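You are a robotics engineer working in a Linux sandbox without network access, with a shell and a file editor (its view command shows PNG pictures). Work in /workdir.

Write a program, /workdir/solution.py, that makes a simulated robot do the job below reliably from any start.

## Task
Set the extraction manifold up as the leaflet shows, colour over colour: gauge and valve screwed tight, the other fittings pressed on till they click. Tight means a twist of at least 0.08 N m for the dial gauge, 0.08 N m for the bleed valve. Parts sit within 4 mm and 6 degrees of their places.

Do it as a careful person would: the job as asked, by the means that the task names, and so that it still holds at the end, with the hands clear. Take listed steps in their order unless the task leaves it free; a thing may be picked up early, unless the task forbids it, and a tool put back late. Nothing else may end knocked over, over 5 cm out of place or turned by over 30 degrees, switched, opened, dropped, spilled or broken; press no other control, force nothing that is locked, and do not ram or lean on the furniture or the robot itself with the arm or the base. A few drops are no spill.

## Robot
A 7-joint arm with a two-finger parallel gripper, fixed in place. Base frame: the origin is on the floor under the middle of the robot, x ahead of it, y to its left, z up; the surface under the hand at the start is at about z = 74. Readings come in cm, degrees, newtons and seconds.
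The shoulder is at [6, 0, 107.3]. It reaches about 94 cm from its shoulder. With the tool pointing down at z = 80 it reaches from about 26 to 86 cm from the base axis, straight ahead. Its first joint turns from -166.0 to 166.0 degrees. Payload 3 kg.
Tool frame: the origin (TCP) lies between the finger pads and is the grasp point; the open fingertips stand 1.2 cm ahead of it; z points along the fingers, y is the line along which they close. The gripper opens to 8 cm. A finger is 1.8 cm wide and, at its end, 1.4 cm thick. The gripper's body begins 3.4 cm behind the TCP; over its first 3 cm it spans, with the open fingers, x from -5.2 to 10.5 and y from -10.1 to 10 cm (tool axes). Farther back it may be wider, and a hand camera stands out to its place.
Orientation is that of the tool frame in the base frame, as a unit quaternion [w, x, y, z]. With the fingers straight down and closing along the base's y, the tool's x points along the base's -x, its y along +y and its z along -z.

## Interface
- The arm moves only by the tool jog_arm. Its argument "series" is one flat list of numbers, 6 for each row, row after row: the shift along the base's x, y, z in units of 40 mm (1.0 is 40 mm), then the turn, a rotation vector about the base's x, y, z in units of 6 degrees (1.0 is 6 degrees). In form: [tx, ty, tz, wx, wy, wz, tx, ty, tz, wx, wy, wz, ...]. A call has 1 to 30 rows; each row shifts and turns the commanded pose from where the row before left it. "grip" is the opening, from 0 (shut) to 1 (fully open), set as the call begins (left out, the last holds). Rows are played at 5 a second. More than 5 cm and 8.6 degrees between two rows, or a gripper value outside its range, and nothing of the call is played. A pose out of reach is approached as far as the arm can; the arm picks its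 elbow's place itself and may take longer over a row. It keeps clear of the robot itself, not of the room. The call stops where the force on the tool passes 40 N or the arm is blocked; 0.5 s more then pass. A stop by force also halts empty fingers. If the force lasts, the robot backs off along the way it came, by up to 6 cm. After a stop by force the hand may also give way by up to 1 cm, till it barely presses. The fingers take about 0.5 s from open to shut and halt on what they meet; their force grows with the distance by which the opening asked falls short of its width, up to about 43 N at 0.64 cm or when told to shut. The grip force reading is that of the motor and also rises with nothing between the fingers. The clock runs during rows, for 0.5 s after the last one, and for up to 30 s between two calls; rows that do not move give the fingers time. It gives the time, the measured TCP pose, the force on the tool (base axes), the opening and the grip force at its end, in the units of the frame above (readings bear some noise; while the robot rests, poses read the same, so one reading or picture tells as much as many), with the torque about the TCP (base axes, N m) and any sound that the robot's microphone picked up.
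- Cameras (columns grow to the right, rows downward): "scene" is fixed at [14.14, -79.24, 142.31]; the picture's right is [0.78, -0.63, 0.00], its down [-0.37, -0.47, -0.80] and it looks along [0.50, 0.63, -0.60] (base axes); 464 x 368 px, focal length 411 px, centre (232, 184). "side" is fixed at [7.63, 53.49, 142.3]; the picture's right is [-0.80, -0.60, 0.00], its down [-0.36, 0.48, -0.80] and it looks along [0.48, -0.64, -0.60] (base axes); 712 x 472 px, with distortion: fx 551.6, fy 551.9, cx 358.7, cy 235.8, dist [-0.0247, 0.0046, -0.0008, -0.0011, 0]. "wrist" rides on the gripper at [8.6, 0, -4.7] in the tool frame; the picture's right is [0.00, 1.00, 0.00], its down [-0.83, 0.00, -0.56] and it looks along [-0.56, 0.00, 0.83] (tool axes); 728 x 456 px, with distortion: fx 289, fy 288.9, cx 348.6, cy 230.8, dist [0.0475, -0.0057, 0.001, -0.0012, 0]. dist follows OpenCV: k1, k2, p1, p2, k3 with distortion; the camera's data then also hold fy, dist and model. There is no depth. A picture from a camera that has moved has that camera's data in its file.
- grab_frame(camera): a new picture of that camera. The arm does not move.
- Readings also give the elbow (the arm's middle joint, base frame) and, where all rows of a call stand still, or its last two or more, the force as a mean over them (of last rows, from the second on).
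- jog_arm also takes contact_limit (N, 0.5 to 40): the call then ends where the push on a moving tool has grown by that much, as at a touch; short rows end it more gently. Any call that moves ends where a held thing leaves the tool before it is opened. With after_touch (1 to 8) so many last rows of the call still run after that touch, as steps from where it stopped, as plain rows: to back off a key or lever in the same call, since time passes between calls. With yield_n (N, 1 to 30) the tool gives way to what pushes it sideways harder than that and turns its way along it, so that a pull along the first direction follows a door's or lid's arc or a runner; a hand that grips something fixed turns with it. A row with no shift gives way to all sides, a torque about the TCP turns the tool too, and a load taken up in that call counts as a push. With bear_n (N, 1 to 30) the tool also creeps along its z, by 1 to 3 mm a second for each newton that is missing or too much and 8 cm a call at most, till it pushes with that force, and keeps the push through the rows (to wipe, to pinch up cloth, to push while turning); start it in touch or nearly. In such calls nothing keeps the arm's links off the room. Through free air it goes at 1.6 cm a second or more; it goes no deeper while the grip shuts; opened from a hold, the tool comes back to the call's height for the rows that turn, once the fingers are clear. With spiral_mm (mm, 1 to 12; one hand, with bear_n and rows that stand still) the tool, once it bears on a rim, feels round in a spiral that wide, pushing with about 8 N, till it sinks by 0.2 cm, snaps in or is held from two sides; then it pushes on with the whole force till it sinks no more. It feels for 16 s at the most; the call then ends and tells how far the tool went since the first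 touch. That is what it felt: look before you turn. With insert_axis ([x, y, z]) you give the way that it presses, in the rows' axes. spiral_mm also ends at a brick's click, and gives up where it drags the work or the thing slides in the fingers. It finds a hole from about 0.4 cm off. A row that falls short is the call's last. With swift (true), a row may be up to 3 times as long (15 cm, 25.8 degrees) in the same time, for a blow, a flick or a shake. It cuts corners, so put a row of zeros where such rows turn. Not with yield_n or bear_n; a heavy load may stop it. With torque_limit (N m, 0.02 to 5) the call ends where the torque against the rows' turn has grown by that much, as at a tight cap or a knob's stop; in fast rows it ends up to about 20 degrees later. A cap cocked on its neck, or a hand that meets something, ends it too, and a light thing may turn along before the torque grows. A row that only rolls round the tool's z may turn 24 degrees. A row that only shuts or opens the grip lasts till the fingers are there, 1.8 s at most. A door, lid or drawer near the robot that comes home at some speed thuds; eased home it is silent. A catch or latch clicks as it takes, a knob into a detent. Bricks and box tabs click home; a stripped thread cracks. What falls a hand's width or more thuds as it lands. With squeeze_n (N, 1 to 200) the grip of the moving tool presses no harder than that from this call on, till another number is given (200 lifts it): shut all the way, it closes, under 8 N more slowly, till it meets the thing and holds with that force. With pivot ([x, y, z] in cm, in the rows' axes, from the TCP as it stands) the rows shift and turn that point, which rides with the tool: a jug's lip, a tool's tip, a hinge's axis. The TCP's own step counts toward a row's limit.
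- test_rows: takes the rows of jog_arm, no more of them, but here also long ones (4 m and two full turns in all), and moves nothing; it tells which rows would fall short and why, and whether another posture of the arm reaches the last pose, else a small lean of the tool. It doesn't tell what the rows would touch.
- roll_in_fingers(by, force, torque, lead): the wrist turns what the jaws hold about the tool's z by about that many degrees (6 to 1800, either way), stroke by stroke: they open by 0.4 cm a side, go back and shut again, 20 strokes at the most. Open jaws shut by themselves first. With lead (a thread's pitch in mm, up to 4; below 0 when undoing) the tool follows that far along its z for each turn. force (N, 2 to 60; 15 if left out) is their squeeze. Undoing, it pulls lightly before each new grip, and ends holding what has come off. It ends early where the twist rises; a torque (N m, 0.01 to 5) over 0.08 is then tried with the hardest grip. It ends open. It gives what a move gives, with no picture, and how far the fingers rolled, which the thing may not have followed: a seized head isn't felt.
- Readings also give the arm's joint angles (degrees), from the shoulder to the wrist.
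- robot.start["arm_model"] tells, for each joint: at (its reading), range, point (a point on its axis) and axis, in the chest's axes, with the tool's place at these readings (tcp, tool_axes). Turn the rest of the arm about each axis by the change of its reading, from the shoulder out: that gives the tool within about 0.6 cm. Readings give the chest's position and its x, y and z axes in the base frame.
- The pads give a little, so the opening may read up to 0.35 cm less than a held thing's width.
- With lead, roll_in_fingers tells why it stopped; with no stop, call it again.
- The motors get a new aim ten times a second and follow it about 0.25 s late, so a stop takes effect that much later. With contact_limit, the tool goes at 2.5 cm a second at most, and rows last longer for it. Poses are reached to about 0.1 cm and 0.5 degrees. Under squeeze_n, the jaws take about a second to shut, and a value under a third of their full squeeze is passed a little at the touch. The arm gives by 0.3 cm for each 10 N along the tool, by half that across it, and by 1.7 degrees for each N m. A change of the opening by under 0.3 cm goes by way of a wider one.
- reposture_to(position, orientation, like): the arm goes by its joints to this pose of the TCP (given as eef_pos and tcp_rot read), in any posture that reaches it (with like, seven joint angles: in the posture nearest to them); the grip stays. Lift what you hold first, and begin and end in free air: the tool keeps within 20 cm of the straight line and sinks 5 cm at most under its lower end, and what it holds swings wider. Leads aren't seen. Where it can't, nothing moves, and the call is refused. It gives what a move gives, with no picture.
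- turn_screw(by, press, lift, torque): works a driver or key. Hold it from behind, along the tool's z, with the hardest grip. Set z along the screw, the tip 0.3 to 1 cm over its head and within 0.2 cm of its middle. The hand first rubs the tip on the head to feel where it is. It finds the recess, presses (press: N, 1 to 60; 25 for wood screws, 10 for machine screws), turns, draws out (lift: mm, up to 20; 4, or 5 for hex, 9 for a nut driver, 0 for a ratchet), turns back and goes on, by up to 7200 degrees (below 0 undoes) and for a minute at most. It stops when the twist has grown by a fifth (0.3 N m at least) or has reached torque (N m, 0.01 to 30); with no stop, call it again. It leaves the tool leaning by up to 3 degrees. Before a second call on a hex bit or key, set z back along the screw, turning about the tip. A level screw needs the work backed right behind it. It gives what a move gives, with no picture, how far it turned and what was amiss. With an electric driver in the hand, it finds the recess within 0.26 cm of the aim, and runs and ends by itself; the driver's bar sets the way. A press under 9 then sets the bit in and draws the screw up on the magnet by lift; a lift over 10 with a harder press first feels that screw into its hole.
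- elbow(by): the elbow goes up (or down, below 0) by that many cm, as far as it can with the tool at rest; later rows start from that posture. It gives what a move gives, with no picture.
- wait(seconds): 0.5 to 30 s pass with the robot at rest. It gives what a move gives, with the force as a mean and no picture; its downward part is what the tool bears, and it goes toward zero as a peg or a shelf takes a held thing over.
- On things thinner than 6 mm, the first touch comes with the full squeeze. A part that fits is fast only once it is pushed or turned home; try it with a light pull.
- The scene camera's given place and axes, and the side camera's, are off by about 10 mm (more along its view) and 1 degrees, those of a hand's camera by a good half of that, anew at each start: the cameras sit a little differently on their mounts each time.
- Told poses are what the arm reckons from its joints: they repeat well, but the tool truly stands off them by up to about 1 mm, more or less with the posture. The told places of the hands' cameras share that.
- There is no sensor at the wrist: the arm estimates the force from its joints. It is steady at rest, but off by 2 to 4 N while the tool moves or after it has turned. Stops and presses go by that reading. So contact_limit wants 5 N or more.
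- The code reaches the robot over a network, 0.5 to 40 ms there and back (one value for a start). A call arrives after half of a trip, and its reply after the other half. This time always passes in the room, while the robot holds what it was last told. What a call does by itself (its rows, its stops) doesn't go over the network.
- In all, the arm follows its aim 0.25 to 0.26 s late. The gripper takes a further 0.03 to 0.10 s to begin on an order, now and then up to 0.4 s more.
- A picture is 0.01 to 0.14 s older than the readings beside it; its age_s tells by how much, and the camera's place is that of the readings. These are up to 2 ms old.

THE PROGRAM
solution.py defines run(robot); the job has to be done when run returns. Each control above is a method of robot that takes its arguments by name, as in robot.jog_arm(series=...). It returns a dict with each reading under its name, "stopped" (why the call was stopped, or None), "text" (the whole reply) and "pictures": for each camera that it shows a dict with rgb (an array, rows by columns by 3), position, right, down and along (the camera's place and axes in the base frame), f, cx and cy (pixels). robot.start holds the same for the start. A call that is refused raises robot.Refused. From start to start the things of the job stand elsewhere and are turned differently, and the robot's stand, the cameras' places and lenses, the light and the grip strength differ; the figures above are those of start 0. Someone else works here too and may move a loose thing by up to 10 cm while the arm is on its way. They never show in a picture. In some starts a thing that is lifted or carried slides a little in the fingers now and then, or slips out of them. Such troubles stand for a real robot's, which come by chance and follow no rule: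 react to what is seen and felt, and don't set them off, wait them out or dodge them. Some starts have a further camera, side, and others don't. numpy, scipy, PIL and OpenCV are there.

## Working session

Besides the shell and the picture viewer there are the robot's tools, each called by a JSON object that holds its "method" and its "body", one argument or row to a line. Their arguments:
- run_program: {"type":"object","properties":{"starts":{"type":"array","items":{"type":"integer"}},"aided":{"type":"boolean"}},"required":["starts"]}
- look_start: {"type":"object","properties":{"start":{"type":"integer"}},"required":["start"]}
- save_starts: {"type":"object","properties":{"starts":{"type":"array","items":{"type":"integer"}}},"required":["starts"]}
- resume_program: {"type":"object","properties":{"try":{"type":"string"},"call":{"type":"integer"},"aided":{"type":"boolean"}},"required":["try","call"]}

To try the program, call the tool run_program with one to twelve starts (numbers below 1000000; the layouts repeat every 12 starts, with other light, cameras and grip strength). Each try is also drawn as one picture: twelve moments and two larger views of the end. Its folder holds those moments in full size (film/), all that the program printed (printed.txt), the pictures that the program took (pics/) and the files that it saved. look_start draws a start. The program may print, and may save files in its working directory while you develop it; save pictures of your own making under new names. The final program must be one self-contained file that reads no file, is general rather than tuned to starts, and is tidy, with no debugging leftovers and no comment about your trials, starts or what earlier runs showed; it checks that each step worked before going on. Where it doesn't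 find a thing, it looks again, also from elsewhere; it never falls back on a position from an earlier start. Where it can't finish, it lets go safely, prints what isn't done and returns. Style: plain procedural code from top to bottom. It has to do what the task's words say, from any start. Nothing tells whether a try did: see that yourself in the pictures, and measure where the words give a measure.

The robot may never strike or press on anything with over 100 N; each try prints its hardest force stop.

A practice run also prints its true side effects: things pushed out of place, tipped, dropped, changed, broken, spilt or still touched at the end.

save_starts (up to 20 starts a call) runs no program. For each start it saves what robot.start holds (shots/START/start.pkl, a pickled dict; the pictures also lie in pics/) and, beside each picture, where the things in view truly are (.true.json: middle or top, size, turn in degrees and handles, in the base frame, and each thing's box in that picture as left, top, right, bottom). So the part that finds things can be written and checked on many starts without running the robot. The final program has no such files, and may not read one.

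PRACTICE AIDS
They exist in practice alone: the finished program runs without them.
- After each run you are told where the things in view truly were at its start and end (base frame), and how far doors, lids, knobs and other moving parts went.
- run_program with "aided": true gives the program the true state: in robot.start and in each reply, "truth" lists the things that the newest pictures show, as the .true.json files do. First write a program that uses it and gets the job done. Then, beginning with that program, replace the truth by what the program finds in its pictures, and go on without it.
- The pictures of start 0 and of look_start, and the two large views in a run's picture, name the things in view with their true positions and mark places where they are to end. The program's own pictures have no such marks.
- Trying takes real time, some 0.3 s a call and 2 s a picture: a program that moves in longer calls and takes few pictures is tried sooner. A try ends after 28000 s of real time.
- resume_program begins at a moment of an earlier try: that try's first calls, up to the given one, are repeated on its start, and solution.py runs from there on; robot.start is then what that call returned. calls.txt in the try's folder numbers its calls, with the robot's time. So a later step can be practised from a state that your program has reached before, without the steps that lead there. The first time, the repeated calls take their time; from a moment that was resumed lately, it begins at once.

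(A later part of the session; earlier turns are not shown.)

{"method": "run_program", "body": {
  "starts": [36,37,38,39,40,41,42,43,44,45,46,47]
}}

```text
start 36: the program ran to its end; ended at 890 s after 468 calls; force stops 0; side effects: none; picture: runs/028_start36/film.png
truly, at the start (base frame, cm): manifold tank middle [61.6, -10.1, 79.7], turned -110.0 degrees; collection rack middle [69.9, 18.8, 78.9], turned -88.0 degrees; tank gasket middle [56.4, 15.0, 74.5], turned -99.0 degrees; manifold lid middle [70.5, -36.2, 77.0], turned -108.0 degrees; red banded tube middle [85.6, 14.4, 78.9], turned -101.0 degrees; yellow banded tube middle [87.2, 23.1, 78.9], turned -101.0 degrees; green banded tube middle [84.8, 10.1, 78.9], turned -101.0 degrees; blue banded tube middle [86.4, 18.7, 78.9], turned -101.0 degrees; dial gauge middle [55.3, -33.6, 77.1], turned -113.0 degrees; bleed valve middle [52.3, -40.8, 76.9], turned -113.0 degrees; hose nipple middle [50.6, -44.8, 77.4], turned -113.0 degrees; port stopper middle [43.9, -46.8, 76.5], turned -113.0 degrees; port stopper middle [48.9, -48.9, 76.5], turned -113.0 degrees; red stopcock middle [48.6, -34.5, 77.2], turned -113.0 degrees; yellow stopcock middle [45.2, -42.6, 77.2], turned -113.0 degrees; green stopcock middle [50.3, -30.4, 77.2], turned -113.0 degrees
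truly, at the end (base frame, cm): manifold tank middle [61.6, -10.1, 79.7], turned -110.0 degrees; collection rack middle [61.8, -10.0, 79.9], turned -110.0 degrees; tank gasket middle [61.7, -10.0, 85.3], turned -110.0 degrees; manifold lid middle [61.6, -10.1, 86.3], turned -110.0 degrees; red banded tube middle [61.6, -4.9, 79.7], turned -109.0 degrees; yellow banded tube middle [60.4, -7.7, 79.7], turned -95.0 degrees; green banded tube middle [59.4, -10.7, 79.7], turned -92.0 degrees; blue banded tube middle [58.3, -13.9, 79.7], turned -109.0 degrees; dial gauge middle [66.7, -4.3, 89.0], turned -101.0 degrees; bleed valve middle [63.1, -14.2, 88.8], turned -103.0 degrees; hose nipple middle [61.4, -18.9, 89.3], turned -110.0 degrees; port stopper middle [62.4, -1.9, 88.4], turned 160.0 degrees; port stopper middle [57.0, -16.9, 88.4], turned -110.0 degrees; red stopcock middle [60.9, -4.7, 89.1], turned -110.0 degrees; yellow stopcock middle [59.9, -7.8, 89.1], turned -110.0 degrees; green stopcock middle [58.8, -10.8, 89.1], turned -110.0 degrees
Trouble: the lid slipped out of the fingers.

start 37: the program ran to its end; ended at 863 s after 456 calls; force stops 0; side effects: none; picture: runs/028_start37/film.png
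truly, at the start (base frame, cm): manifold tank middle [54.4, -11.4, 79.7], turned -95.0 degrees; collection rack middle [69.3, 13.5, 78.9], turned -90.0 degrees; tank gasket middle [47.6, 17.5, 74.5], turned -102.0 degrees; manifold lid middle [69.1, -39.2, 77.0], turned -96.0 degrees; red banded tube middle [85.1, 14.2, 78.9], turned -95.0 degrees; yellow banded tube middle [85.9, 22.9, 78.9], turned -95.0 degrees; green banded tube middle [84.7, 9.8, 78.9], turned -95.0 degrees; blue banded tube middle [85.5, 18.5, 78.9], turned -95.0 degrees; dial gauge middle [57.9, -30.2, 77.1], turned -101.0 degrees; bleed valve middle [56.5, -37.8, 76.9], turned -101.0 degrees; hose nipple middle [55.6, -42.1, 77.4], turned -101.0 degrees; port stopper middle [49.5, -45.4, 76.5], turned -101.0 degrees; port stopper middle [54.8, -46.5, 76.5], turned -101.0 degrees; red stopcock middle [51.6, -32.4, 77.2], turned -101.0 degrees; yellow stopcock middle [49.9, -41.0, 77.2], turned -101.0 degrees; green stopcock middle [52.4, -28.1, 77.2], turned -101.0 degrees
truly, at the end (base frame, cm): manifold tank middle [54.4, -11.4, 79.7], turned -96.0 degrees; collection rack middle [54.5, -11.3, 79.9], turned -96.0 degrees; tank gasket middle [54.5, -11.4, 85.3], turned -96.0 degrees; manifold lid middle [54.5, -11.4, 86.3], turned -96.0 degrees; red banded tube middle [52.9, -6.4, 79.7], turned -95.0 degrees; yellow banded tube middle [52.6, -9.5, 79.7], turned -116.0 degrees; green banded tube middle [52.4, -12.6, 79.7], turned -95.0 degrees; blue banded tube middle [52.0, -16.0, 79.7], turned -94.0 degrees; dial gauge middle [58.0, -4.5, 89.0], turned -178.0 degrees; bleed valve middle [57.0, -15.1, 88.8], turned -79.0 degrees; hose nipple middle [56.5, -20.1, 89.3], turned -96.0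 degrees; port stopper middle [53.3, -3.3, 88.4], turned 174.0 degrees; port stopper middle [51.7, -19.2, 88.4], turned -96.0 degrees; red stopcock middle [52.6, -6.4, 89.1], turned -96.0 degrees; yellow stopcock middle [52.2, -9.6, 89.1], turned -99.0 degrees; green stopcock middle [51.9, -12.8, 89.1], turned -96.0 degrees
Trouble: the gauge slipped out of the fingers.

start 38: the program ran to its end; ended at 836 s after 439 calls; force stops 0; side effects: none; picture: runs/028_start38/film.png
truly, at the start (base frame, cm): manifold tank middle [59.5, -10.9, 79.7], turned -74.0 degrees; collection rack middle [69.2, 14.8, 78.9], turned -90.0 degrees; tank gasket middle [55.1, 19.0, 74.5], turned -102.0 degrees; manifold lid middle [70.8, -39.0, 77.0], turned -94.0 degrees; red banded tube middle [83.9, 11.1, 78.9], turned -84.0 degrees; yellow banded tube middle [83.0, 19.9, 78.9], turned -84.0 degrees; green banded tube middle [84.3, 6.7, 78.9], turned -84.0 degrees; blue banded tube middle [83.4, 15.5, 78.9], turned -84.0 degrees; dial gauge middle [49.2, -28.7, 77.1], turned -71.0 degrees; bleed valve middle [51.7, -36.1, 76.9], turned -71.0 degrees; hose nipple middle [53.1, -40.3, 77.4], turned -71.0 degrees; port stopper middle [49.4, -46.2, 76.5], turned -71.0 degrees; port stopper middle [54.5, -44.4, 76.5], turned -71.0 degrees; red stopcock middle [44.8, -33.8, 77.2], turned -71.0 degrees; yellow stopcock middle [47.6, -42.1, 77.2], turned -71.0 degrees; green stopcock middle [43.4, -29.6, 77.2], turned -71.0 degrees
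truly, at the end (base frame, cm): manifold tank middle [59.5, -10.9, 79.7], turned -74.0 degrees; collection rack middle [59.5, -10.8, 79.9], turned -74.0 degrees; tank gasket middle [59.6, -10.9, 85.3], turned -74.0 degrees; manifold lid middle [59.5, -11.0, 86.3], turned -74.0 degrees; red banded tube middle [56.4, -6.8, 79.7], turned -74.0 degrees; yellow banded tube middle [57.2, -9.8, 79.7], turned -74.0 degrees; green banded tube middle [58.1, -12.8, 79.7], turned -33.0 degrees; blue banded tube middle [59.0, -15.9, 79.7], turned -73.0 degrees; dial gauge middle [60.2, -3.3, 89.0], turned -69.0 degrees; bleed valve middle [63.1, -13.5, 88.8], turned -70.0 degrees; hose nipple middle [64.5, -18.3, 89.3], turned -74.0 degrees; port stopper middle [55.4, -3.9, 88.4], turned -164.0 degrees; port stopper middle [59.8, -19.2, 88.4], turned 16.0 degrees; red stopcock middle [55.8, -7.0, 89.1], turned -74.0 degrees; yellow stopcock middle [56.7, -10.1, 89.1], turned -74.0 degrees; green stopcock middle [57.6, -13.2, 89.1], turned -74.0 degrees

start 39: the program ran to its end; ended at 835 s after 437 calls; force stops 0; side effects: none; picture: runs/028_start39/film.png
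truly, at the start (base frame, cm): manifold tank middle [59.6, -10.2, 79.7], turned -94.0 degrees; collection rack middle [68.4, 15.3, 78.9], turned -88.0 degrees; tank gasket middle [43.1, 10.3, 74.5], turned -94.0 degrees; manifold lid middle [67.9, -38.8, 77.0], turned -114.0 degrees; red banded tube middle [86.0, 16.8, 78.9], turned -71.0 degrees; yellow banded tube middle [83.1, 25.1, 78.9], turned -71.0 degrees; green banded tube middle [87.5, 12.7, 78.9], turned -71.0 degrees; blue banded tube middle [84.5, 21.0, 78.9], turned -71.0 degrees; dial gauge middle [52.6, -28.2, 77.1], turned -102.0 degrees; bleed valve middle [50.9, -35.8, 76.9], turned -102.0 degrees; hose nipple middle [50.0, -40.1, 77.4], turned -102.0 degrees; port stopper middle [43.8, -43.3, 76.5], turned -102.0 degrees; port stopper middle [49.0, -44.4, 76.5], turned -102.0 degrees; red stopcock middle [46.2, -30.3, 77.2], turned -102.0 degrees; yellow stopcock middle [44.3, -38.9, 77.2], turned -102.0 degrees; green stopcock middle [47.1, -26.0, 77.2], turned -102.0 degrees
truly, at the end (base frame, cm): manifold tank middle [59.7, -10.2, 79.7], turned -94.0 degrees; collection rack middle [59.8, -10.1, 79.9], turned -94.0 degrees; tank gasket middle [59.6, -10.2, 85.3], turned -94.0 degrees; manifold lid middle [59.6, -10.3, 86.3], turned -94.0 degrees; red banded tube middle [58.1, -5.2, 79.7], turned -96.0 degrees; yellow banded tube middle [57.9, -8.4, 79.7], turned -94.0 degrees; green banded tube middle [57.6, -11.5, 79.7], turned -95.0 degrees; blue banded tube middle [57.5, -14.8, 79.7], turned -94.0 degrees; dial gauge middle [63.0, -3.3, 89.0], turned 50.0 degrees; bleed valve middle [62.2, -13.9, 88.8], turned -89.0 degrees; hose nipple middle [61.8, -18.9, 89.3], turned -94.0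 degrees; port stopper middle [58.2, -2.1, 88.4], turned 176.0 degrees; port stopper middle [57.1, -18.1, 88.4], turned -5.0 degrees; red stopcock middle [57.6, -5.3, 89.1], turned -94.0 degrees; yellow stopcock middle [57.3, -8.5, 89.1], turned -94.0 degrees; green stopcock middle [57.1, -11.7, 89.1], turned -94.0 degrees

start 40: the program ran to its end; ended at 854 s after 454 calls; force stops 0; side effects: none; picture: runs/028_start40/film.png
truly, at the start (base frame, cm): manifold tank middle [56.8, -9.4, 79.7], turned -70.0 degrees; collection rack middle [68.5, 17.8, 78.9], turned -93.0 degrees; tank gasket middle [52.9, 16.8, 74.5], turned -73.0 degrees; manifold lid middle [69.6, -37.5, 77.0], turned -117.0 degrees; red banded tube middle [86.1, 16.2, 78.9], turned -77.0 degrees; yellow banded tube middle [84.1, 24.8, 78.9], turned -77.0 degrees; green banded tube middle [87.1, 11.9, 78.9], turned -77.0 degrees; blue banded tube middle [85.1, 20.5, 78.9], turned -77.0 degrees; dial gauge middle [54.9, -29.9, 77.1], turned -103.0 degrees; bleed valve middle [53.1, -37.5, 76.9], turned -103.0 degrees; hose nipple middle [52.1, -41.8, 77.4], turned -103.0 degrees; port stopper middle [45.8, -44.8, 76.5], turned -103.0 degrees; port stopper middle [51.1, -46.1, 76.5], turned -103.0 degrees; red stopcock middle [48.5, -31.9, 77.2], turned -103.0 degrees; yellow stopcock middle [46.4, -40.5, 77.2], turned -103.0 degrees; green stopcock middle [49.5, -27.6, 77.2], turned -103.0 degrees
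truly, at the end (base frame, cm): manifold tank middle [56.8, -9.4, 79.7], turned -70.0 degrees; collection rack middle [56.8, -9.3, 79.9], turned -70.0 degrees; tank gasket middle [56.8, -9.5, 85.3], turned -71.0 degrees; manifold lid middle [56.8, -9.5, 86.3], turned -70.0 degrees; red banded tube middle [53.3, -5.6, 79.7], turned -69.0 degrees; yellow banded tube middle [54.5, -8.5, 79.7], turned -70.0 degrees; green banded tube middle [55.5, -11.4, 79.7], turned -71.0 degrees; blue banded tube middle [56.6, -14.5, 79.7], turned -72.0 degrees; dial gauge middle [57.0, -1.8, 89.0], turned -154.0 degrees; bleed valve middle [60.6, -11.8, 88.8], turned -61.0 degrees; hose nipple middle [62.2, -16.5, 89.3], turned -70.0 degrees; port stopper middle [52.2, -2.7, 88.4], turned -160.0 degrees; port stopper middle [57.6, -17.7, 88.4], turned 19.0 degrees; red stopcock middle [52.9, -5.8, 89.1], turned -70.0 degrees; yellow stopcock middle [54.0, -8.8, 89.1], turned -70.0 degrees; green stopcock middle [55.0, -11.9, 89.1], turned -70.0 degrees
Trouble: the fingers did not get round the lid.

start 41: the program ran to its end; ended at 1019 s after 592 calls; force stops 0; side effects: none; picture: runs/028_start41/film.png
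truly, at the start (base frame, cm): manifold tank middle [58.1, -11.5, 79.7], turned -109.0 degrees; collection rack middle [69.1, 16.0, 78.9], turned -100.0 degrees; tank gasket middle [44.4, 15.9, 74.5], turned -84.0 degrees; manifold lid middle [71.4, -38.7, 77.0], turned -92.0 degrees; red banded tube middle [86.0, 13.3, 78.9], turned -77.0 degrees; yellow banded tube middle [84.0, 21.8, 78.9], turned -77.0 degrees; green banded tube middle [87.0, 9.0, 78.9], turned -77.0 degrees; blue banded tube middle [85.0, 17.6, 78.9], turned -77.0 degrees; dial gauge middle [58.3, -31.2, 77.1], turned -111.0 degrees; bleed valve middle [55.5, -38.5, 76.9], turned -111.0 degrees; hose nipple middle [53.9, -42.6, 77.4], turned -111.0 degrees; port stopper middle [47.2, -44.7, 76.5], turned -111.0 degrees; port stopper middle [52.3, -46.7, 76.5], turned -111.0 degrees; red stopcock middle [51.7, -32.3, 77.2], turned -111.0 degrees; yellow stopcock middle [48.5, -40.5, 77.2], turned -111.0 degrees; green stopcock middle [53.3, -28.2, 77.2], turned -111.0 degrees
truly, at the end (base frame, cm): manifold tank middle [58.2, -11.5, 79.7], turned -109.0 degrees; collection rack middle [58.3, -11.4, 79.9], turned -109.0 degrees; tank gasket middle [58.3, -11.5, 85.3], turned -109.0 degrees; manifold lid middle [58.1, -11.6, 86.3], turned -109.0 degrees; red banded tube middle [57.9, -6.3, 79.7], turned -93.0 degrees; yellow banded tube middle [56.9, -9.3, 79.7], turned -96.0 degrees; green banded tube middle [55.9, -12.2, 79.7], turned -110.0 degrees; blue banded tube middle [54.9, -15.4, 79.7], turned -109.0 degrees; dial gauge middle [63.1, -5.7, 89.0], turned 168.0 degrees; bleed valve middle [59.6, -15.7, 88.8], turned -102.0 degrees; hose nipple middle [58.0, -20.4, 89.3], turned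 -109.0 degrees; port stopper middle [58.8, -3.3, 88.4], turned 161.0 degrees; port stopper middle [53.6, -18.5, 88.4], turned -109.0 degrees; red stopcock middle [57.3, -6.2, 89.1], turned -107.0 degrees; yellow stopcock middle [56.3, -9.3, 89.1], turned -110.0 degrees; green stopcock middle [55.3, -12.3, 89.1], turned -109.0 degrees

start 42: the program ran to its end; ended at 852 s after 442 calls; force stops 0; side effects: none; picture: runs/028_start42/film.png
truly, at the start (base frame, cm): manifold tank middle [56.7, -11.1, 79.7], turned -62.0 degrees; collection rack middle [67.9, 16.5, 78.9], turned -90.0 degrees; tank gasket middle [50.4, 18.9, 74.5], turned -90.0 degrees; manifold lid middle [74.3, -34.6, 77.0], turned -89.0 degrees; red banded tube middle [85.2, 16.8, 78.9], turned -80.0 degrees; yellow banded tube middle [83.7, 25.5, 78.9], turned -80.0 degrees; green banded tube middle [86.0, 12.5, 78.9], turned -80.0 degrees; blue banded tube middle [84.5, 21.1, 78.9], turned -80.0 degrees; dial gauge middle [59.4, -32.6, 77.1], turned -89.0 degrees; bleed valve middle [59.6, -40.4, 76.9], turned -89.0 degrees; hose nipple middle [59.7, -44.8, 77.4], turned -89.0 degrees; port stopper middle [54.3, -49.3, 76.5], turned -89.0 degrees; port stopper middle [59.7, -49.2, 76.5], turned -89.0 degrees; red stopcock middle [53.7, -36.1, 77.2], turned -89.0 degrees; yellow stopcock middle [53.8, -44.9, 77.2], turned -89.0 degrees; green stopcock middle [53.6, -31.7, 77.2], turned -89.0 degrees
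truly, at the end (base frame, cm): manifold tank middle [56.7, -11.1, 79.7], turned -62.0 degrees; collection rack middle [56.8, -10.9, 79.9], turned -62.0 degrees; tank gasket middle [56.8, -11.1, 85.3], turned -62.0 degrees; manifold lid middle [56.7, -11.2, 86.3], turned -62.0 degrees; red banded tube middle [52.8, -7.7, 79.7], turned -62.0 degrees; yellow banded tube middle [54.2, -10.5, 79.7], turned -62.0 degrees; green banded tube middle [55.8, -13.2, 79.7], turned -20.0 degrees; blue banded tube middle [57.3, -16.1, 79.7], turned -63.0 degrees; dial gauge middle [55.7, -3.5, 89.0], turned -146.0 degrees; bleed valve middle [60.8, -12.9, 88.8], turned -56.0 degrees; hose nipple middle [63.1, -17.3, 89.3], turned -62.0 degrees; port stopper middle [51.1, -5.1, 88.4], turned -152.0 degrees; port stopper middle [58.7, -19.2, 88.4], turned 29.0 degrees; red stopcock middle [52.3, -8.1, 89.1], turned -62.0 degrees; yellow stopcock middle [53.8, -10.9, 89.1], turned -62.0 degrees; green stopcock middle [55.3, -13.8, 89.1], turned -62.0 degrees

start 43: the program ran to its end; ended at 721 s after 363 calls; force stops 0; side effects: none; picture: runs/028_start43/film.png
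truly, at the start (base frame, cm): manifold tank middle [55.8, -10.0, 79.7], turned -110.0 degrees; collection rack middle [69.5, 16.3, 78.9], turned -82.0 degrees; tank gasket middle [56.7, 14.4, 74.5], turned -92.0 degrees; manifold lid middle [71.9, -28.9, 77.0], turned -92.0 degrees; red banded tube middle [85.0, 15.0, 78.9], turned -97.0 degrees; yellow banded tube middle [86.1, 23.8, 78.9], turned -97.0 degrees; green banded tube middle [84.5, 10.7, 78.9], turned -97.0 degrees; blue banded tube middle [85.6, 19.4, 78.9], turned -97.0 degrees; dial gauge middle [54.5, -31.8, 77.1], turned -88.0 degrees; bleed valve middle [54.7, -39.6, 76.9], turned -88.0 degrees; hose nipple middle [54.9, -44.0, 77.4], turned -88.0 degrees; port stopper middle [49.6, -48.6, 76.5], turned -88.0 degrees; port stopper middle [55.0, -48.4, 76.5], turned -88.0 degrees; red stopcock middle [48.8, -35.4, 77.2], turned -88.0 degrees; yellow stopcock middle [49.0, -44.2, 77.2], turned -88.0 degrees; green stopcock middle [48.6, -31.0, 77.2], turned -88.0 degrees
truly, at the end (base frame, cm): manifold tank middle [55.8, -10.0, 79.7], turned -110.0 degrees; collection rack middle [55.8, -10.0, 79.9], turned -110.0 degrees; tank gasket middle [56.7, 14.5, 74.5], turned -92.0 degrees; manifold lid middle [71.9, -28.9, 77.0], turned -92.0 degrees; red banded tube middle [55.4, -4.8, 79.7], turned -92.0 degrees; yellow banded tube middle [54.4, -7.8, 79.7], turned -110.0 degrees; green banded tube middle [53.4, -10.7, 79.7], turned -69.0 degrees; blue banded tube middle [52.2, -13.8, 79.7], turned -128.0 degrees; dial gauge middle [54.5, -31.8, 77.1], turned -88.0 degrees; bleed valve middle [54.7, -39.6, 76.9], turned -88.0 degrees; hose nipple middle [54.9, -44.0, 77.4], turned -88.0 degrees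; port stopper middle [49.6, -48.6, 76.5], turned -88.0 degrees; port stopper middle [55.0, -48.4, 76.5], turned -88.0 degrees; red stopcock middle [48.8, -35.4, 77.2], turned -88.0 degrees; yellow stopcock middle [49.0, -44.2, 77.2], turned -88.0 degrees; green stopcock middle [48.6, -31.0, 77.2], turned -88.0 degrees
Trouble: the gasket slipped out of the fingers.
Stopped: the gasket could not be put in its place. Not done: gasket, lid, gauge, valve, nipple, left stopper, right stopper, red stopcock, yellow stopcock, green stopcock, blue stopcock, red cartridge, yellow cartridge, green cartridge, blue cartridge.

start 44: the program ran to its end; ended at 830 s after 437 calls; force stops 0; side effects: none; picture: runs/028_start44/film.png
truly, at the start (base frame, cm): manifold tank middle [61.6, -10.0, 79.7], turned -63.0 degrees; collection rack middle [68.3, 14.1, 78.9], turned -86.0 degrees; tank gasket middle [55.1, 18.2, 74.5], turned -85.0 degrees; manifold lid middle [64.9, -38.9, 77.0], turned -92.0 degrees; red banded tube middle [86.8, 12.6, 78.9], turned -78.0 degrees; yellow banded tube middle [84.9, 21.2, 78.9], turned -78.0 degrees; green banded tube middle [87.7, 8.3, 78.9], turned -78.0 degrees; blue banded tube middle [85.8, 16.9, 78.9], turned -78.0 degrees; dial gauge middle [49.4, -27.2, 77.1], turned -81.0 degrees; bleed valve middle [50.5, -34.9, 76.9], turned -81.0 degrees; hose nipple middle [51.2, -39.3, 77.4], turned -81.0 degrees; port stopper middle [46.5, -44.4, 76.5], turned -81.0 degrees; port stopper middle [51.8, -43.6, 76.5], turned -81.0 degrees; red stopcock middle [44.1, -31.4, 77.2], turned -81.0 degrees; yellow stopcock middle [45.4, -40.1, 77.2], turned -81.0 degrees; green stopcock middle [43.5, -27.1, 77.2],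 turned -81.0 degrees
truly, at the end (base frame, cm): manifold tank middle [61.6, -10.0, 79.7], turned -63.0 degrees; collection rack middle [61.6, -9.8, 79.9], turned -63.0 degrees; tank gasket middle [61.6, -10.0, 85.3], turned -63.0 degrees; manifold lid middle [61.6, -10.1, 86.3], turned -63.0 degrees; red banded tube middle [57.7, -6.5, 79.7], turned -63.0 degrees; yellow banded tube middle [59.1, -9.3, 79.7], turned -63.0 degrees; green banded tube middle [60.5, -12.1, 79.7], turned -62.0 degrees; blue banded tube middle [62.0, -15.0, 79.7], turned -64.0 degrees; dial gauge middle [60.8, -2.4, 89.0], turned -59.0 degrees; bleed valve middle [65.6, -11.8, 88.8], turned -56.0 degrees; hose nipple middle [67.9, -16.3, 89.3], turned -63.0 degrees; port stopper middle [56.2, -3.9, 88.4], turned -153.0 degrees; port stopper middle [63.5, -18.1, 88.4], turned -63.0 degrees; red stopcock middle [57.2, -6.9, 89.1], turned -63.0 degrees; yellow stopcock middle [58.7, -9.8, 89.1], turned -63.0 degrees; green stopcock middle [60.2, -12.6, 89.1], turned -63.0 degrees

start 45: the program ran to its end; ended at 246 s after 95 calls; force stops 0; side effects: spe rack is still touched; picture: runs/028_start45/film.png
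truly, at the start (base frame, cm): manifold tank middle [55.7, -9.8, 79.7], turned -94.0 degrees; collection rack middle [69.9, 9.8, 78.9], turned -90.0 degrees; tank gasket middle [55.3, 15.7, 74.5], turned -88.0 degrees; manifold lid middle [64.8, -39.4, 77.0], turned -86.0 degrees; red banded tube middle [84.1, 15.5, 78.9], turned -88.0 degrees; yellow banded tube middle [83.8, 24.3, 78.9], turned -88.0 degrees; green banded tube middle [84.3, 11.1, 78.9], turned -88.0 degrees; blue banded tube middle [84.0, 19.9, 78.9], turned -88.0 degrees; dial gauge middle [53.6, -27.7, 77.1], turned -108.0 degrees; bleed valve middle [51.1, -35.1, 76.9], turned -108.0 degrees; hose nipple middle [49.8, -39.3, 77.4], turned -108.0 degrees; port stopper middle [43.3, -41.8, 76.5], turned -108.0 degrees; port stopper middle [48.4, -43.5, 76.5], turned -108.0 degrees; red stopcock middle [47.0, -29.1, 77.2], turned -108.0 degrees; yellow stopcock middle [44.2, -37.5, 77.2], turned -108.0 degrees; green stopcock middle [48.4, -25.0, 77.2], turned -108.0 degrees
truly, at the end (base frame, cm): manifold tank middle [64.1, -3.8, 79.7], turned -108.0 degrees; collection rack middle [69.1, 6.3, 94.3], turned -49.0 degrees; tank gasket middle [55.5, 17.9, 74.5], turned -82.0 degrees; manifold lid middle [64.8, -39.4, 77.0], turned -86.0 degrees; red banded tube middle [84.1, 15.5, 78.9], turned -88.0 degrees; yellow banded tube middle [83.8, 24.3, 78.9], turned -88.0 degrees; green banded tube middle [84.3, 11.1, 78.9], turned -88.0 degrees; blue banded tube middle [84.0, 19.9, 78.9], turned -88.0 degrees; dial gauge middle [53.6, -27.7, 77.1], turned -108.0 degrees; bleed valve middle [51.1, -35.1, 76.9], turned -108.0 degrees; hose nipple middle [49.8, -39.3, 77.4], turned -108.0 degrees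; port stopper middle [43.3, -41.8, 76.5], turned -108.0 degrees; port stopper middle [48.4, -43.5, 76.5], turned -108.0 degrees; red stopcock middle [47.0, -29.1, 77.2], turned -108.0 degrees; yellow stopcock middle [44.2, -37.5, 77.2], turned -108.0 degrees; green stopcock middle [48.4, -25.0, 77.2], turned -108.0 degrees
Trouble: the rack does not go into its place.
Trouble: the rack does not go into its place.
Trouble: the hand met something on its way.
Trouble: the hand met something on its way.
Trouble: the hand met something on its way.
Trouble: the hand met something on its way.
Trouble: the hand met something on its way.
Trouble: the hand met something on its way.
Trouble: the hand met something on its way.
Trouble: the hand met something on its way.
Trouble: the hand met something on its way.
Trouble: the hand met something on its way.
Stopped: the rack could not be put in its place. Not done: rack, red tube, green tube, blue tube, yellow tube, gasket, lid, gauge, valve, nipple, left stopper, right stopper, red stopcock, yellow stopcock, green stopcock, blue stopcock, red cartridge, yellow cartridge, green cartridge, blue cartridge.
The hand may not be clear: the hand met something on its way.

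start 46: the program ran to its end; ended at 806 s after 436 calls; force stops 0; side effects: none; picture: runs/028_start46/film.png
truly, at the start (base frame, cm): manifold tank middle [61.6, -9.6, 79.7], turned -100.0 degrees; collection rack middle [69.9, 13.5, 78.9], turned -91.0 degrees; tank gasket middle [53.9, 15.4, 74.5], turned -92.0 degrees; manifold lid middle [70.2, -35.1, 77.0], turned -85.0 degrees; red banded tube middle [85.3, 12.7, 78.9], turned -118.0 degrees; yellow banded tube middle [89.5, 20.4, 78.9], turned -118.0 degrees; green banded tube middle [83.3, 8.8, 78.9], turned -118.0 degrees; blue banded tube middle [87.4, 16.5, 78.9], turned -118.0 degrees; dial gauge middle [43.5, -16.0, 77.1], turned -68.0 degrees; bleed valve middle [46.5, -23.2, 76.9], turned -68.0 degrees; hose nipple middle [48.2, -27.3, 77.4], turned -68.0 degrees; port stopper middle [44.9, -33.4, 76.5], turned -68.0 degrees; port stopper middle [49.9, -31.3, 76.5], turned -68.0 degrees; red stopcock middle [39.4, -21.4, 77.2], turned -68.0 degrees; yellow stopcock middle [42.8, -29.5, 77.2], turned -68.0 degrees; green stopcock middle [37.8, -17.3, 77.2], turned -68.0 degrees
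truly, at the end (base frame, cm): manifold tank middle [61.6, -9.6, 79.7], turned -100.0 degrees; collection rack middle [61.7, -9.6, 79.9], turned -100.0 degrees; tank gasket middle [61.6, -9.6, 85.3], turned -99.0 degrees; manifold lid middle [61.6, -9.7, 86.3], turned -100.0 degrees; red banded tube middle [60.5, -4.6, 79.7], turned -99.0 degrees; yellow banded tube middle [60.1, -7.7, 79.7], turned -140.0 degrees; green banded tube middle [59.5, -10.7, 79.7], turned -117.0 degrees; blue banded tube middle [58.9, -14.0, 79.7], turned -119.0 degrees; dial gauge middle [65.6, -3.1, 89.0], turned -91.0 degrees; bleed valve middle [63.8, -13.6, 88.8], turned -90.0 degrees; hose nipple middle [63.0, -18.5, 89.3], turned -103.0 degrees; port stopper middle [61.0, -1.5, 88.4], turned 171.0 degrees; port stopper middle [58.3, -17.3, 88.4], turned -10.0 degrees; red stopcock middle [60.0, -4.6, 89.1], turned -99.0 degrees; yellow stopcock middle [59.5, -7.7, 89.1], turned -101.0 degrees; green stopcock middle [58.9, -10.9, 89.1], turned -99.0 degrees

start 47: the program ran to its end; ended at 820 s after 436 calls; force stops 0; side effects: none; picture: runs/028_start47/film.png
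truly, at the start (base frame, cm): manifold tank middle [62.4, -9.2, 79.7], turned -111.0 degrees; collection rack middle [71.7, 16.7, 78.9], turned -94.0 degrees; tank gasket middle [57.6, 15.9, 74.5], turned -86.0 degrees; manifold lid middle [62.3, -40.4, 77.0], turned -98.0 degrees; red banded tube middle [87.8, 15.3, 78.9], turned -80.0 degrees; yellow banded tube middle [86.3, 23.9, 78.9], turned -80.0 degrees; green banded tube middle [88.6, 10.9, 78.9], turned -80.0 degrees; blue banded tube middle [87.0, 19.6, 78.9], turned -80.0 degrees; dial gauge middle [48.0, -25.0, 77.1], turned -97.0 degrees; bleed valve middle [47.0, -32.7, 76.9], turned -97.0 degrees; hose nipple middle [46.5, -37.1, 77.4], turned -97.0 degrees; port stopper middle [40.7, -40.9, 76.5], turned -97.0 degrees; port stopper middle [46.0, -41.5, 76.5], turned -97.0 degrees; red stopcock middle [41.8, -27.7, 77.2], turned -97.0 degrees; yellow stopcock middle [40.7, -36.4, 77.2], turned -97.0 degrees; green stopcock middle [42.3, -23.3, 77.2], turned -97.0 degrees
truly, at the end (base frame, cm): manifold tank middle [62.4, -9.2, 79.7], turned -111.0 degrees; collection rack middle [62.6, -9.1, 79.9], turned -111.0 degrees; tank gasket middle [62.4, -9.2, 85.3], turned -111.0 degrees; manifold lid middle [62.5, -9.3, 86.3], turned -111.0 degrees; red banded tube middle [62.5, -4.0, 79.7], turned -110.0 degrees; yellow banded tube middle [61.3, -6.9, 79.7], turned -111.0 degrees; green banded tube middle [60.2, -9.8, 79.7], turned -111.0 degrees; blue banded tube middle [59.0, -12.9, 79.7], turned -112.0 degrees; dial gauge middle [67.7, -3.6, 89.0], turned 163.0 degrees; bleed valve middle [63.8, -13.4, 88.8], turned -104.0 degrees; hose nipple middle [62.0, -18.1, 89.3], turned -111.0 degrees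; port stopper middle [63.5, -1.1, 88.4], turned 158.0 degrees; port stopper middle [57.7, -16.0, 88.4], turned -30.0 degrees; red stopcock middle [62.0, -3.9, 89.1], turned -111.0 degrees; yellow stopcock middle [60.8, -6.9, 89.1], turned -113.0 degrees; green stopcock middle [59.6, -9.9, 89.1], turned -111.0 degrees
```

```bash
cd /workdir; for s in 36 37 40 41 43 45; do echo == $s; python3 dev/ev.py 028_start$s 190 26; done
```

```text
== 36
[111|170] * width 1.56 -> 1.5 <yellow tube>
[112|170] * width 1.5 -> None <yellow tube>
[114|174] * width 1.5 -> None <yellow tube>
[153|232] ! pick lid the lid slipped out of the fingers <lid>
[153|232] * find_stray lid <lid>
[159|243] * likeliest [ 72.4 -36.7 76.8] tilt 1 bear -33 sup 0.89 true cpu 22.8 <lid>
[295|642] * hold [ 0. -0.2 0.1 -0. -0. 10. ]  <red stopcock>
[302|651] * set_in red stopcock <red stopcock>
[318|670] sink -0.04 lateral [-0.02 0.13] <red stopcock>
== 37
[112|176] * width 1.56 -> 1.5 <yellow tube>
[113|176] * width 1.5 -> None <yellow tube>
[115|180] * width 1.5 -> None <yellow tube>
[180|279] jog_arm stopped in row 3: the held thing left the tool; the commanded pose is now the measured one [] F [-2.2, 1.8, -0.5] w 0.0 [] <gauge>
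[180|279] ! pick gauge the gauge slipped out of the fingers <gauge>
[180|279] * find_stray gauge <gauge>
[188|297] * likeliest [ 57.9 -30. 77. ] tilt 0 bear -141 sup 0.91 true cpu 3.6 <gauge>
[318|660] * hold [-0. -0.2 0. -0. -0. 12. ]  <yellow stopcock>
[323|667] * hold [ 0. 0. -0.2 -0. 0. -8. ]  <yellow stopcock>
[423|812] * hold [-0. -0.4 0. -3.6 0. 0. ]  <green cartridge>
[423|812] picked w 1.44 heading -21 slant 0 lean 0 room -0.42 [90. 0.3] <green cartridge>
[449|856] * hold [-0. -0.3 0. -3.1 0. 0. ]  <blue cartridge>
== 40
[91|144] picked w 1.56 heading 0 slant 7 lean 7 room -0.33 [0. 0.07] <blue tube>
[152|234] ! pick lid the fingers did not get round the lid <lid>
[199|308] sink 0.63 lateral [-0.13 0.02] <gauge>
[231|519] still_ther fit nipple 0.33 d [ 0.01 -0. -0. 0. 0.03 0. ]  <nipple>
== 41
[71|111] picked w 1.56 heading 7 slant 7 lean 7 room -0.88 [0. 0.3] <green tube>
[280|593] * hold [ 0. -0.2 0. -0. 0. 12. ]  <red stopcock>
[287|602] * set_in red stopcock <red stopcock>
[301|617] * hold [ 0. -0.2 0.1 0. -0. 10. ]  <red stopcock>
[305|620] * set_in red stopcock <red stopcock>
[306|622] sink 0.37 lateral [ 0.02 -0.06] <red stopcock>
[316|633] * hold [ 0. -0.2 -0. -0. -0. 15. ]  <red stopcock>
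[321|639] * set_in red stopcock <red stopcock>
[330|651] sink 0.35 lateral [0.03 0.06] <red stopcock>
[343|665] * hold [ 0. -0.2 0.1 -0. 0. 12. ]  <red stopcock>
[348|671] * set_in red stopcock <red stopcock>
[370|696] * hold [ 0. -0.2 0. -0. 0. 12. ]  <red stopcock>
[374|700] * set_in red stopcock <red stopcock>
[396|725] * hold [ 0. -0.2 0.1 0. -0. 10. ]  <red stopcock>
[398|727] * hold [ 0. 0. -0.2 -0. 0. -12. ]  <red stopcock>
[416|754] * hold [ 0. -0.2 0. -0. -0. 12. ]  <yellow stopcock>
[423|763] * set_in yellow stopcock <yellow stopcock>
[426|768] sink 0.72 lateral [-0.03 0.04] <yellow stopcock>
[437|780] still_ther fit yellow stopcock 0.24 d [-0.04 0.13 -0.02 -1.06 0.47 -1.04]  <yellow stopcock>
[437|780] * find_stray yellow stopcock <yellow stopcock>
[443|788] * likeliest [56.4 -9.4 88.7] tilt 84 bear 20 sup 0.03 true cpu 5.8 <yellow stopcock>
[443|788] * inspected [58. -9. 88.] False <yellow stopcock>
[449|800] * likeliest [56.9 -9.5 89.3] tilt 2 bear 166 sup 0.57 true cpu 6.2 <yellow stopcock>
[452|812] still_ther fit yellow stopcock 0.34 d [ 0.06 0.02 -0.06 0.98 -0.71 0.98]  <yellow stopcock>
..24 lines
== 43
[100|157] sink 3.92 lateral [-0.02 0.09] <blue tube>
[137|210] * picked w 1.19 loose heading 75 slant 0 lean 0 room 0.73 [0. 0.3] <gasket>
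[137|210] * lay_down gasket <gasket>
[141|216] * find_stray gasket <gasket>
[147|226] * likeliest [57. 14.4 74.6] tilt 0 bear -56 sup 0.77 true cpu 12.0 <gasket>
[156|256] ! pick gasket the gasket slipped out of the fingers <gasket>
[156|256] * find_stray gasket <gasket>
[162|267] * likeliest [57.5 14.4 74.6] tilt 0 bear 7 sup 0.77 true cpu 13.6 <gasket>
[172|299] * picked w 1.22 loose heading 76 slant 0 lean 0 room 0.71 [0. 0.3] <gasket>
[172|299] * lay_down gasket <gasket>
[176|305] * find_stray gasket <gasket>
[182|314] * likeliest [56.5 14.3 74.6] tilt 0 bear -19 sup 0.77 true cpu 13.1 <gasket>
[192|345] * picked w 1.22 loose heading 75 slant 0 lean 0 room 0.7 [0. 0.3] <gasket>
[192|345] * lay_down gasket <gasket>
[196|351] * find_stray gasket <gasket>
[202|360] * likeliest [56.5 14.4 74.6] tilt 0 bear 126 sup 0.77 true cpu 10.8 <gasket>
[212|389] * picked w 1.22 loose heading 75 slant 0 lean 0 room 0.71 [0. 0.3] <gasket>
[212|389] * lay_down gasket <gasket>
[216|395] * find_stray gasket <gasket>
[222|404] * likeliest [56.6 14.4 74.6] tilt 0 bear 16 sup 0.78 true cpu 10.5 <gasket>
[232|432] * picked w 1.22 loose heading 75 slant 0 lean 0 room 0.74 [0. 0.3] <gasket>
[232|432] * lay_down gasket <gasket>
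[236|438] * find_stray gasket <gasket>
[242|447] * likeliest [56.6 14.4 74.6] tilt 0 bear 23 sup 0.76 true cpu 10.6 <gasket>
[252|476] * picked w 1.19 loose heading 75 slant 0 lean 0 room 0.74 [0. 0.3] <gasket>
[252|476] * lay_down gasket <gasket>
..49 lines
== 45
[41|69] sink 4.16 lateral [-0.42 0.05] <rack>
[51|109] sink 4.17 lateral [ 0.05 -0.02] <rack>
[59|140] ! attempt rack the rack does not go into its place <rack>
[83|229] ! attempt rack the rack does not go into its place <rack>
[83|229] * lay_down rack <rack>
[84|232] * width 0.99 -> 1.42 <rack>
[85|234] ! lay_down rack the hand met something on its way <rack>
[85|234] * lay_down rack <rack>
[86|235] ! lay_down rack the hand met something on its way <rack>
[86|235] * lay_down rack <rack>
[87|236] ! lay_down rack the hand met something on its way <rack>
[87|236] * lay_down rack <rack>
[88|237] ! lay_down rack the hand met something on its way <rack>
[88|237] * lay_down rack <rack>
[89|239] ! lay_down rack the hand met something on its way <rack>
[89|239] * lay_down rack <rack>
[90|240] ! lay_down rack the hand met something on its way <rack>
[90|240] * lay_down rack <rack>
[91|241] ! lay_down rack the hand met something on its way <rack>
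[91|241] * lay_down rack <rack>
[92|242] ! lay_down rack the hand met something on its way <rack>
[92|242] * lay_down rack <rack>
[93|243] ! lay_down rack the hand met something on its way <rack>
[93|243] * lay_down rack <rack>
[94|245] ! lay_down rack the hand met something on its way <rack>
[94|245] ! mount rack the rack could not be put in its place <rack>
..26 lines
```

```bash
cd /workdir; sed -n 1,400p runs/028_start45/log.txt | cut -c1-210 | sed -n 14,75p; grep -n "^" runs/028_start45/calls.txt | sed -n 25,45p | cut -c1-200
```

```text
[16|20]    survey fit stand 0.17 d [-0.32 -0.26 -0.01 -0.   -0.   -1.25] 
[16|20]    survey fit leaflet 1.00 d [ 0.28 -0.19  0.2   0.42 -0.86  1.59] 
[16|20]    survey fit leaflet 0.53 d [-1.38 -0.13 -0.12 -0.21  0.55 -1.01] 
[16|20]    survey fit leaflet 0.22 d [-0.04 -0.04 -0.02 -0.17  0.54 -0.99] 
[18|27]    survey fit gasket 0.85 d [ 0.06  0.25  0.09 -0.01  0.01 -1.07] 
[18|27]    survey fit gasket 0.12 d [-0.    0.18  0.    0.    0.   -0.87] 
[18|27]    survey fit gasket 0.11 d [-0.    0.11  0.    0.    0.   -0.57] 
[18|27]    survey fit stand 0.42 d [-0.37 -0.21 -0.   -0.   -0.    2.23] 
[18|27]    survey fit stand 0.38 d [ 0.12 -0.27 -0.01 -0.    0.   -0.98] 
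[18|27]    survey fit stand 0.42 d [-0.37  0.04 -0.   -0.    0.   -0.72] 
[18|27]    survey fit stand 0.36 d [-0.26 -0.09 -0.01 -0.    0.   -0.99] 
[20|34]    survey fit tank 0.95 d [-0.09 -0.05  0.01  0.   -0.01  1.59] 
[20|34]    survey fit tank 0.15 d [-1.11 -0.22 -0.    0.01  0.    1.56] 
[20|34]    survey fit tank 0.15 d [ 0.26  0.44  0.   -0.    0.   -3.9 ] 
[20|34]    survey fit tray 0.04 d [ 0.01  0.22 -0.    0.   -0.    0.  ] 
[20|34]    survey fit tray 0.11 d [-0.06 -0.16 -0.01  0.   -0.   -1.58] 
[20|34]    survey fit tray 0.08 d [-0.36  0.69  0.01 -0.   -0.   -3.77] 
[20|34]    survey fit tray 0.04 d [ 0.45  0.61  0.01 -0.    0.   -2.3 ] 
[22|39]    survey fit tray 0.14 d [-0.15 -0.23 -0.01  0.    0.   -2.37] 
[22|39]    survey fit tray 0.14 d [-0.03 -0.02 -0.    0.    0.   -0.85] 
[22|39]    survey fit tray 0.35 d [-0.11 -0.    0.01  0.01 -0.   -0.27] 
[22|39]    survey fit tray 0.32 d [-0.13 -0.05  0.01  0.    0.01 -0.28] 
[22|39] mount rack
[24|46]    stays fit tank 1.00 d [-0.01  0.03  0.02  0.    0.01  0.04] 
[26|49]    stays fit rack 0.88 d [ 0.26  0.01  0.12 -0.02 -0.01 -0.17] 
[28|50]    stays fit rack 0.93 d [ 0.01 -0.01  0.02 -0.05 -0.04 -0.01] 
[33|56]    g fit rack 0.98 d [-0.17 -0.02  0.11 -0.11  0.05  0.01] 
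[33|56]    hold [-0.2 -0.   0.1 -0.1  0.1  0. ] 
[33|56]    picked w 0.99  heading 83 slant 0 lean 0 room 2.17 [ 0.  -0.1]
[37|61]    g fit rack 0.94 d [-0.01 -0.01 -0.01 -0.05  0.06 -0.04] 
[39|64]    jog_arm stopped in row 5: the force on the tool changed by as much as was asked; the commanded pose now lies on the row's line, as far along as the tool got [] F [-0.2, 1.1, -0.2] w 0.99 []
[39|64]   sink 10.03 lateral [-0.2   0.06]
[41|69]    jog_arm stopped in row 20: the force on the tool changed by as much as was asked; the commanded pose now lies on the row's line, as far along as the tool got [] F [-0.7, -1.0, 2.1] w 0.99 []
[41|69]   sink 4.16 lateral [-0.42  0.05]
[43|77]    jog_arm stopped in row 20: the force on the tool changed by as much as was asked; the commanded pose now lies on the row's line, as far along as the tool got [] F [0.6, -1.4, 1.8] w 0.99 []
[43|77]   sink 4.18 lateral [-0.    0.08]
[45|85]    jog_arm stopped in row 20: the force on the tool changed by as much as was asked; the commanded pose now lies on the row's line, as far along as the tool got [] F [-3.1, 0.7, 1.3] w 0.99 []
[45|85]   sink 4.18 lateral [-0.02 -0.08]
[47|93]    jog_arm stopped in row 19: the force on the tool changed by as much as was asked; the commanded pose now lies on the row's line, as far along as the tool got [] F [-0.8, 1.3, 3.8] w 0.99 []
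[47|93]   sink 4.17 lateral [-0.   -0.01]
[49|101]    jog_arm stopped in row 20: the force on the tool changed by as much as was asked; the commanded pose now lies on the row's line, as far along as the tool got [] F [0.6, 4.7, 0.4] w 0.99 []
[49|101]   sink 4.14 lateral [-0.06  0.09]
[51|109]    jog_arm stopped in row 20: the force on the tool changed by as much as was asked; the commanded pose now lies on the row's line, as far along as the tool got [] F [-1.7, 0.0, 2.1] w 0.99 []
[51|109]   sink 4.17 lateral [ 0.05 -0.02]
[53|116]    jog_arm stopped in row 20: the force on the tool changed by as much as was asked; the commanded pose now lies on the row's line, as far along as the tool got [] F [0.6, -1.0, 2.0] w 0.99 []
[53|116]   sink 4.14 lateral [0.03 0.03]
[55|124]    jog_arm stopped in row 20: the force on the tool changed by as much as was asked; the commanded pose now lies on the row's line, as far along as the tool got [] F [2.1, -0.7, 3.2] w 0.99 []
[55|124]   sink 4.12 lateral [0.05 0.09]
[57|132]    jog_arm stopped in row 20: the force on the tool changed by as much as was asked; the commanded pose now lies on the row's line, as far along as the tool got [] F [-0.1, -0.2, 1.1] w 0.99 []
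[57|132]   sink 4.12 lateral [-0.   -0.07]
[59|140]    jog_arm stopped in row 20: the force on the tool changed by as much as was asked; the commanded pose now lies on the row's line, as far along as the tool got [] F [-0.1, 0.8, 2.4] w 0.99 []
[59|140]   sink 4.15 lateral [-0.01 -0.01]
[59|140]  ! attempt rack the rack does not go into its place
[61|144]    g fit rack 0.02 d [ 0.16 -0.01  0.09 -0.05 -1.1  -1.36] 
[61|144]    g fit rack 0.00 d [ 0.18  0.05 -0.16  0.17 -0.92 -1.36] 
[61|144]    g fit rack 0.04 d [ 0.58  0.03 -0.04  0.06 -4.36 -4.63] 
[61|144]    g fit rack 0.09 d [ 0.03 -0.11  0.3  -0.41 -1.35  1.76] 
[63|150]    jog_arm stopped in row 20: the force on the tool changed by as much as was asked; the commanded pose now lies on the row's line, as far along as the tool got [] F [0.2, 0.6, -0.3] w 0.99 []
[63|150]   sink 4.15 lateral [0.01 0.07]
[65|158]    jog_arm stopped in row 20: the force on the tool changed by as much as was asked; the commanded pose now lies on the row's line, as far along as the tool got [] F [0.7, -0.2, -1.4] w 0.99 []
[65|158]   sink 4.13 lateral [-0.   -0.01]
[67|166]    jog_arm stopped in row 20: the force on the tool changed by as much as was asked; the commanded pose now lies on the row's line, as far along as the tool got [] F [0.9, 0.5, 0.7] w 0.99 []
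25:25 48.7 s jog_arm
26:26 48.7 s grab_frame
27:27 50.2 s jog_arm
28:28 50.3 s grab_frame
29:29 51.5 s jog_arm
30:30 53.6 s jog_arm
31:31 54.7 s jog_arm
32:32 55.8 s jog_arm
33:33 55.8 s grab_frame
34:34 57.0 s jog_arm
35:35 59.8 s jog_arm
36:36 61.0 s jog_arm
37:37 61.0 s grab_frame
38:38 62.2 s jog_arm
39:39 63.7 s jog_arm
40:40 64.8 s jog_arm
41:41 69.3 s jog_arm
42:42 72.7 s jog_arm
43:43 77.2 s jog_arm
44:44 80.6 s jog_arm
45:45 85.1 s jog_arm
```

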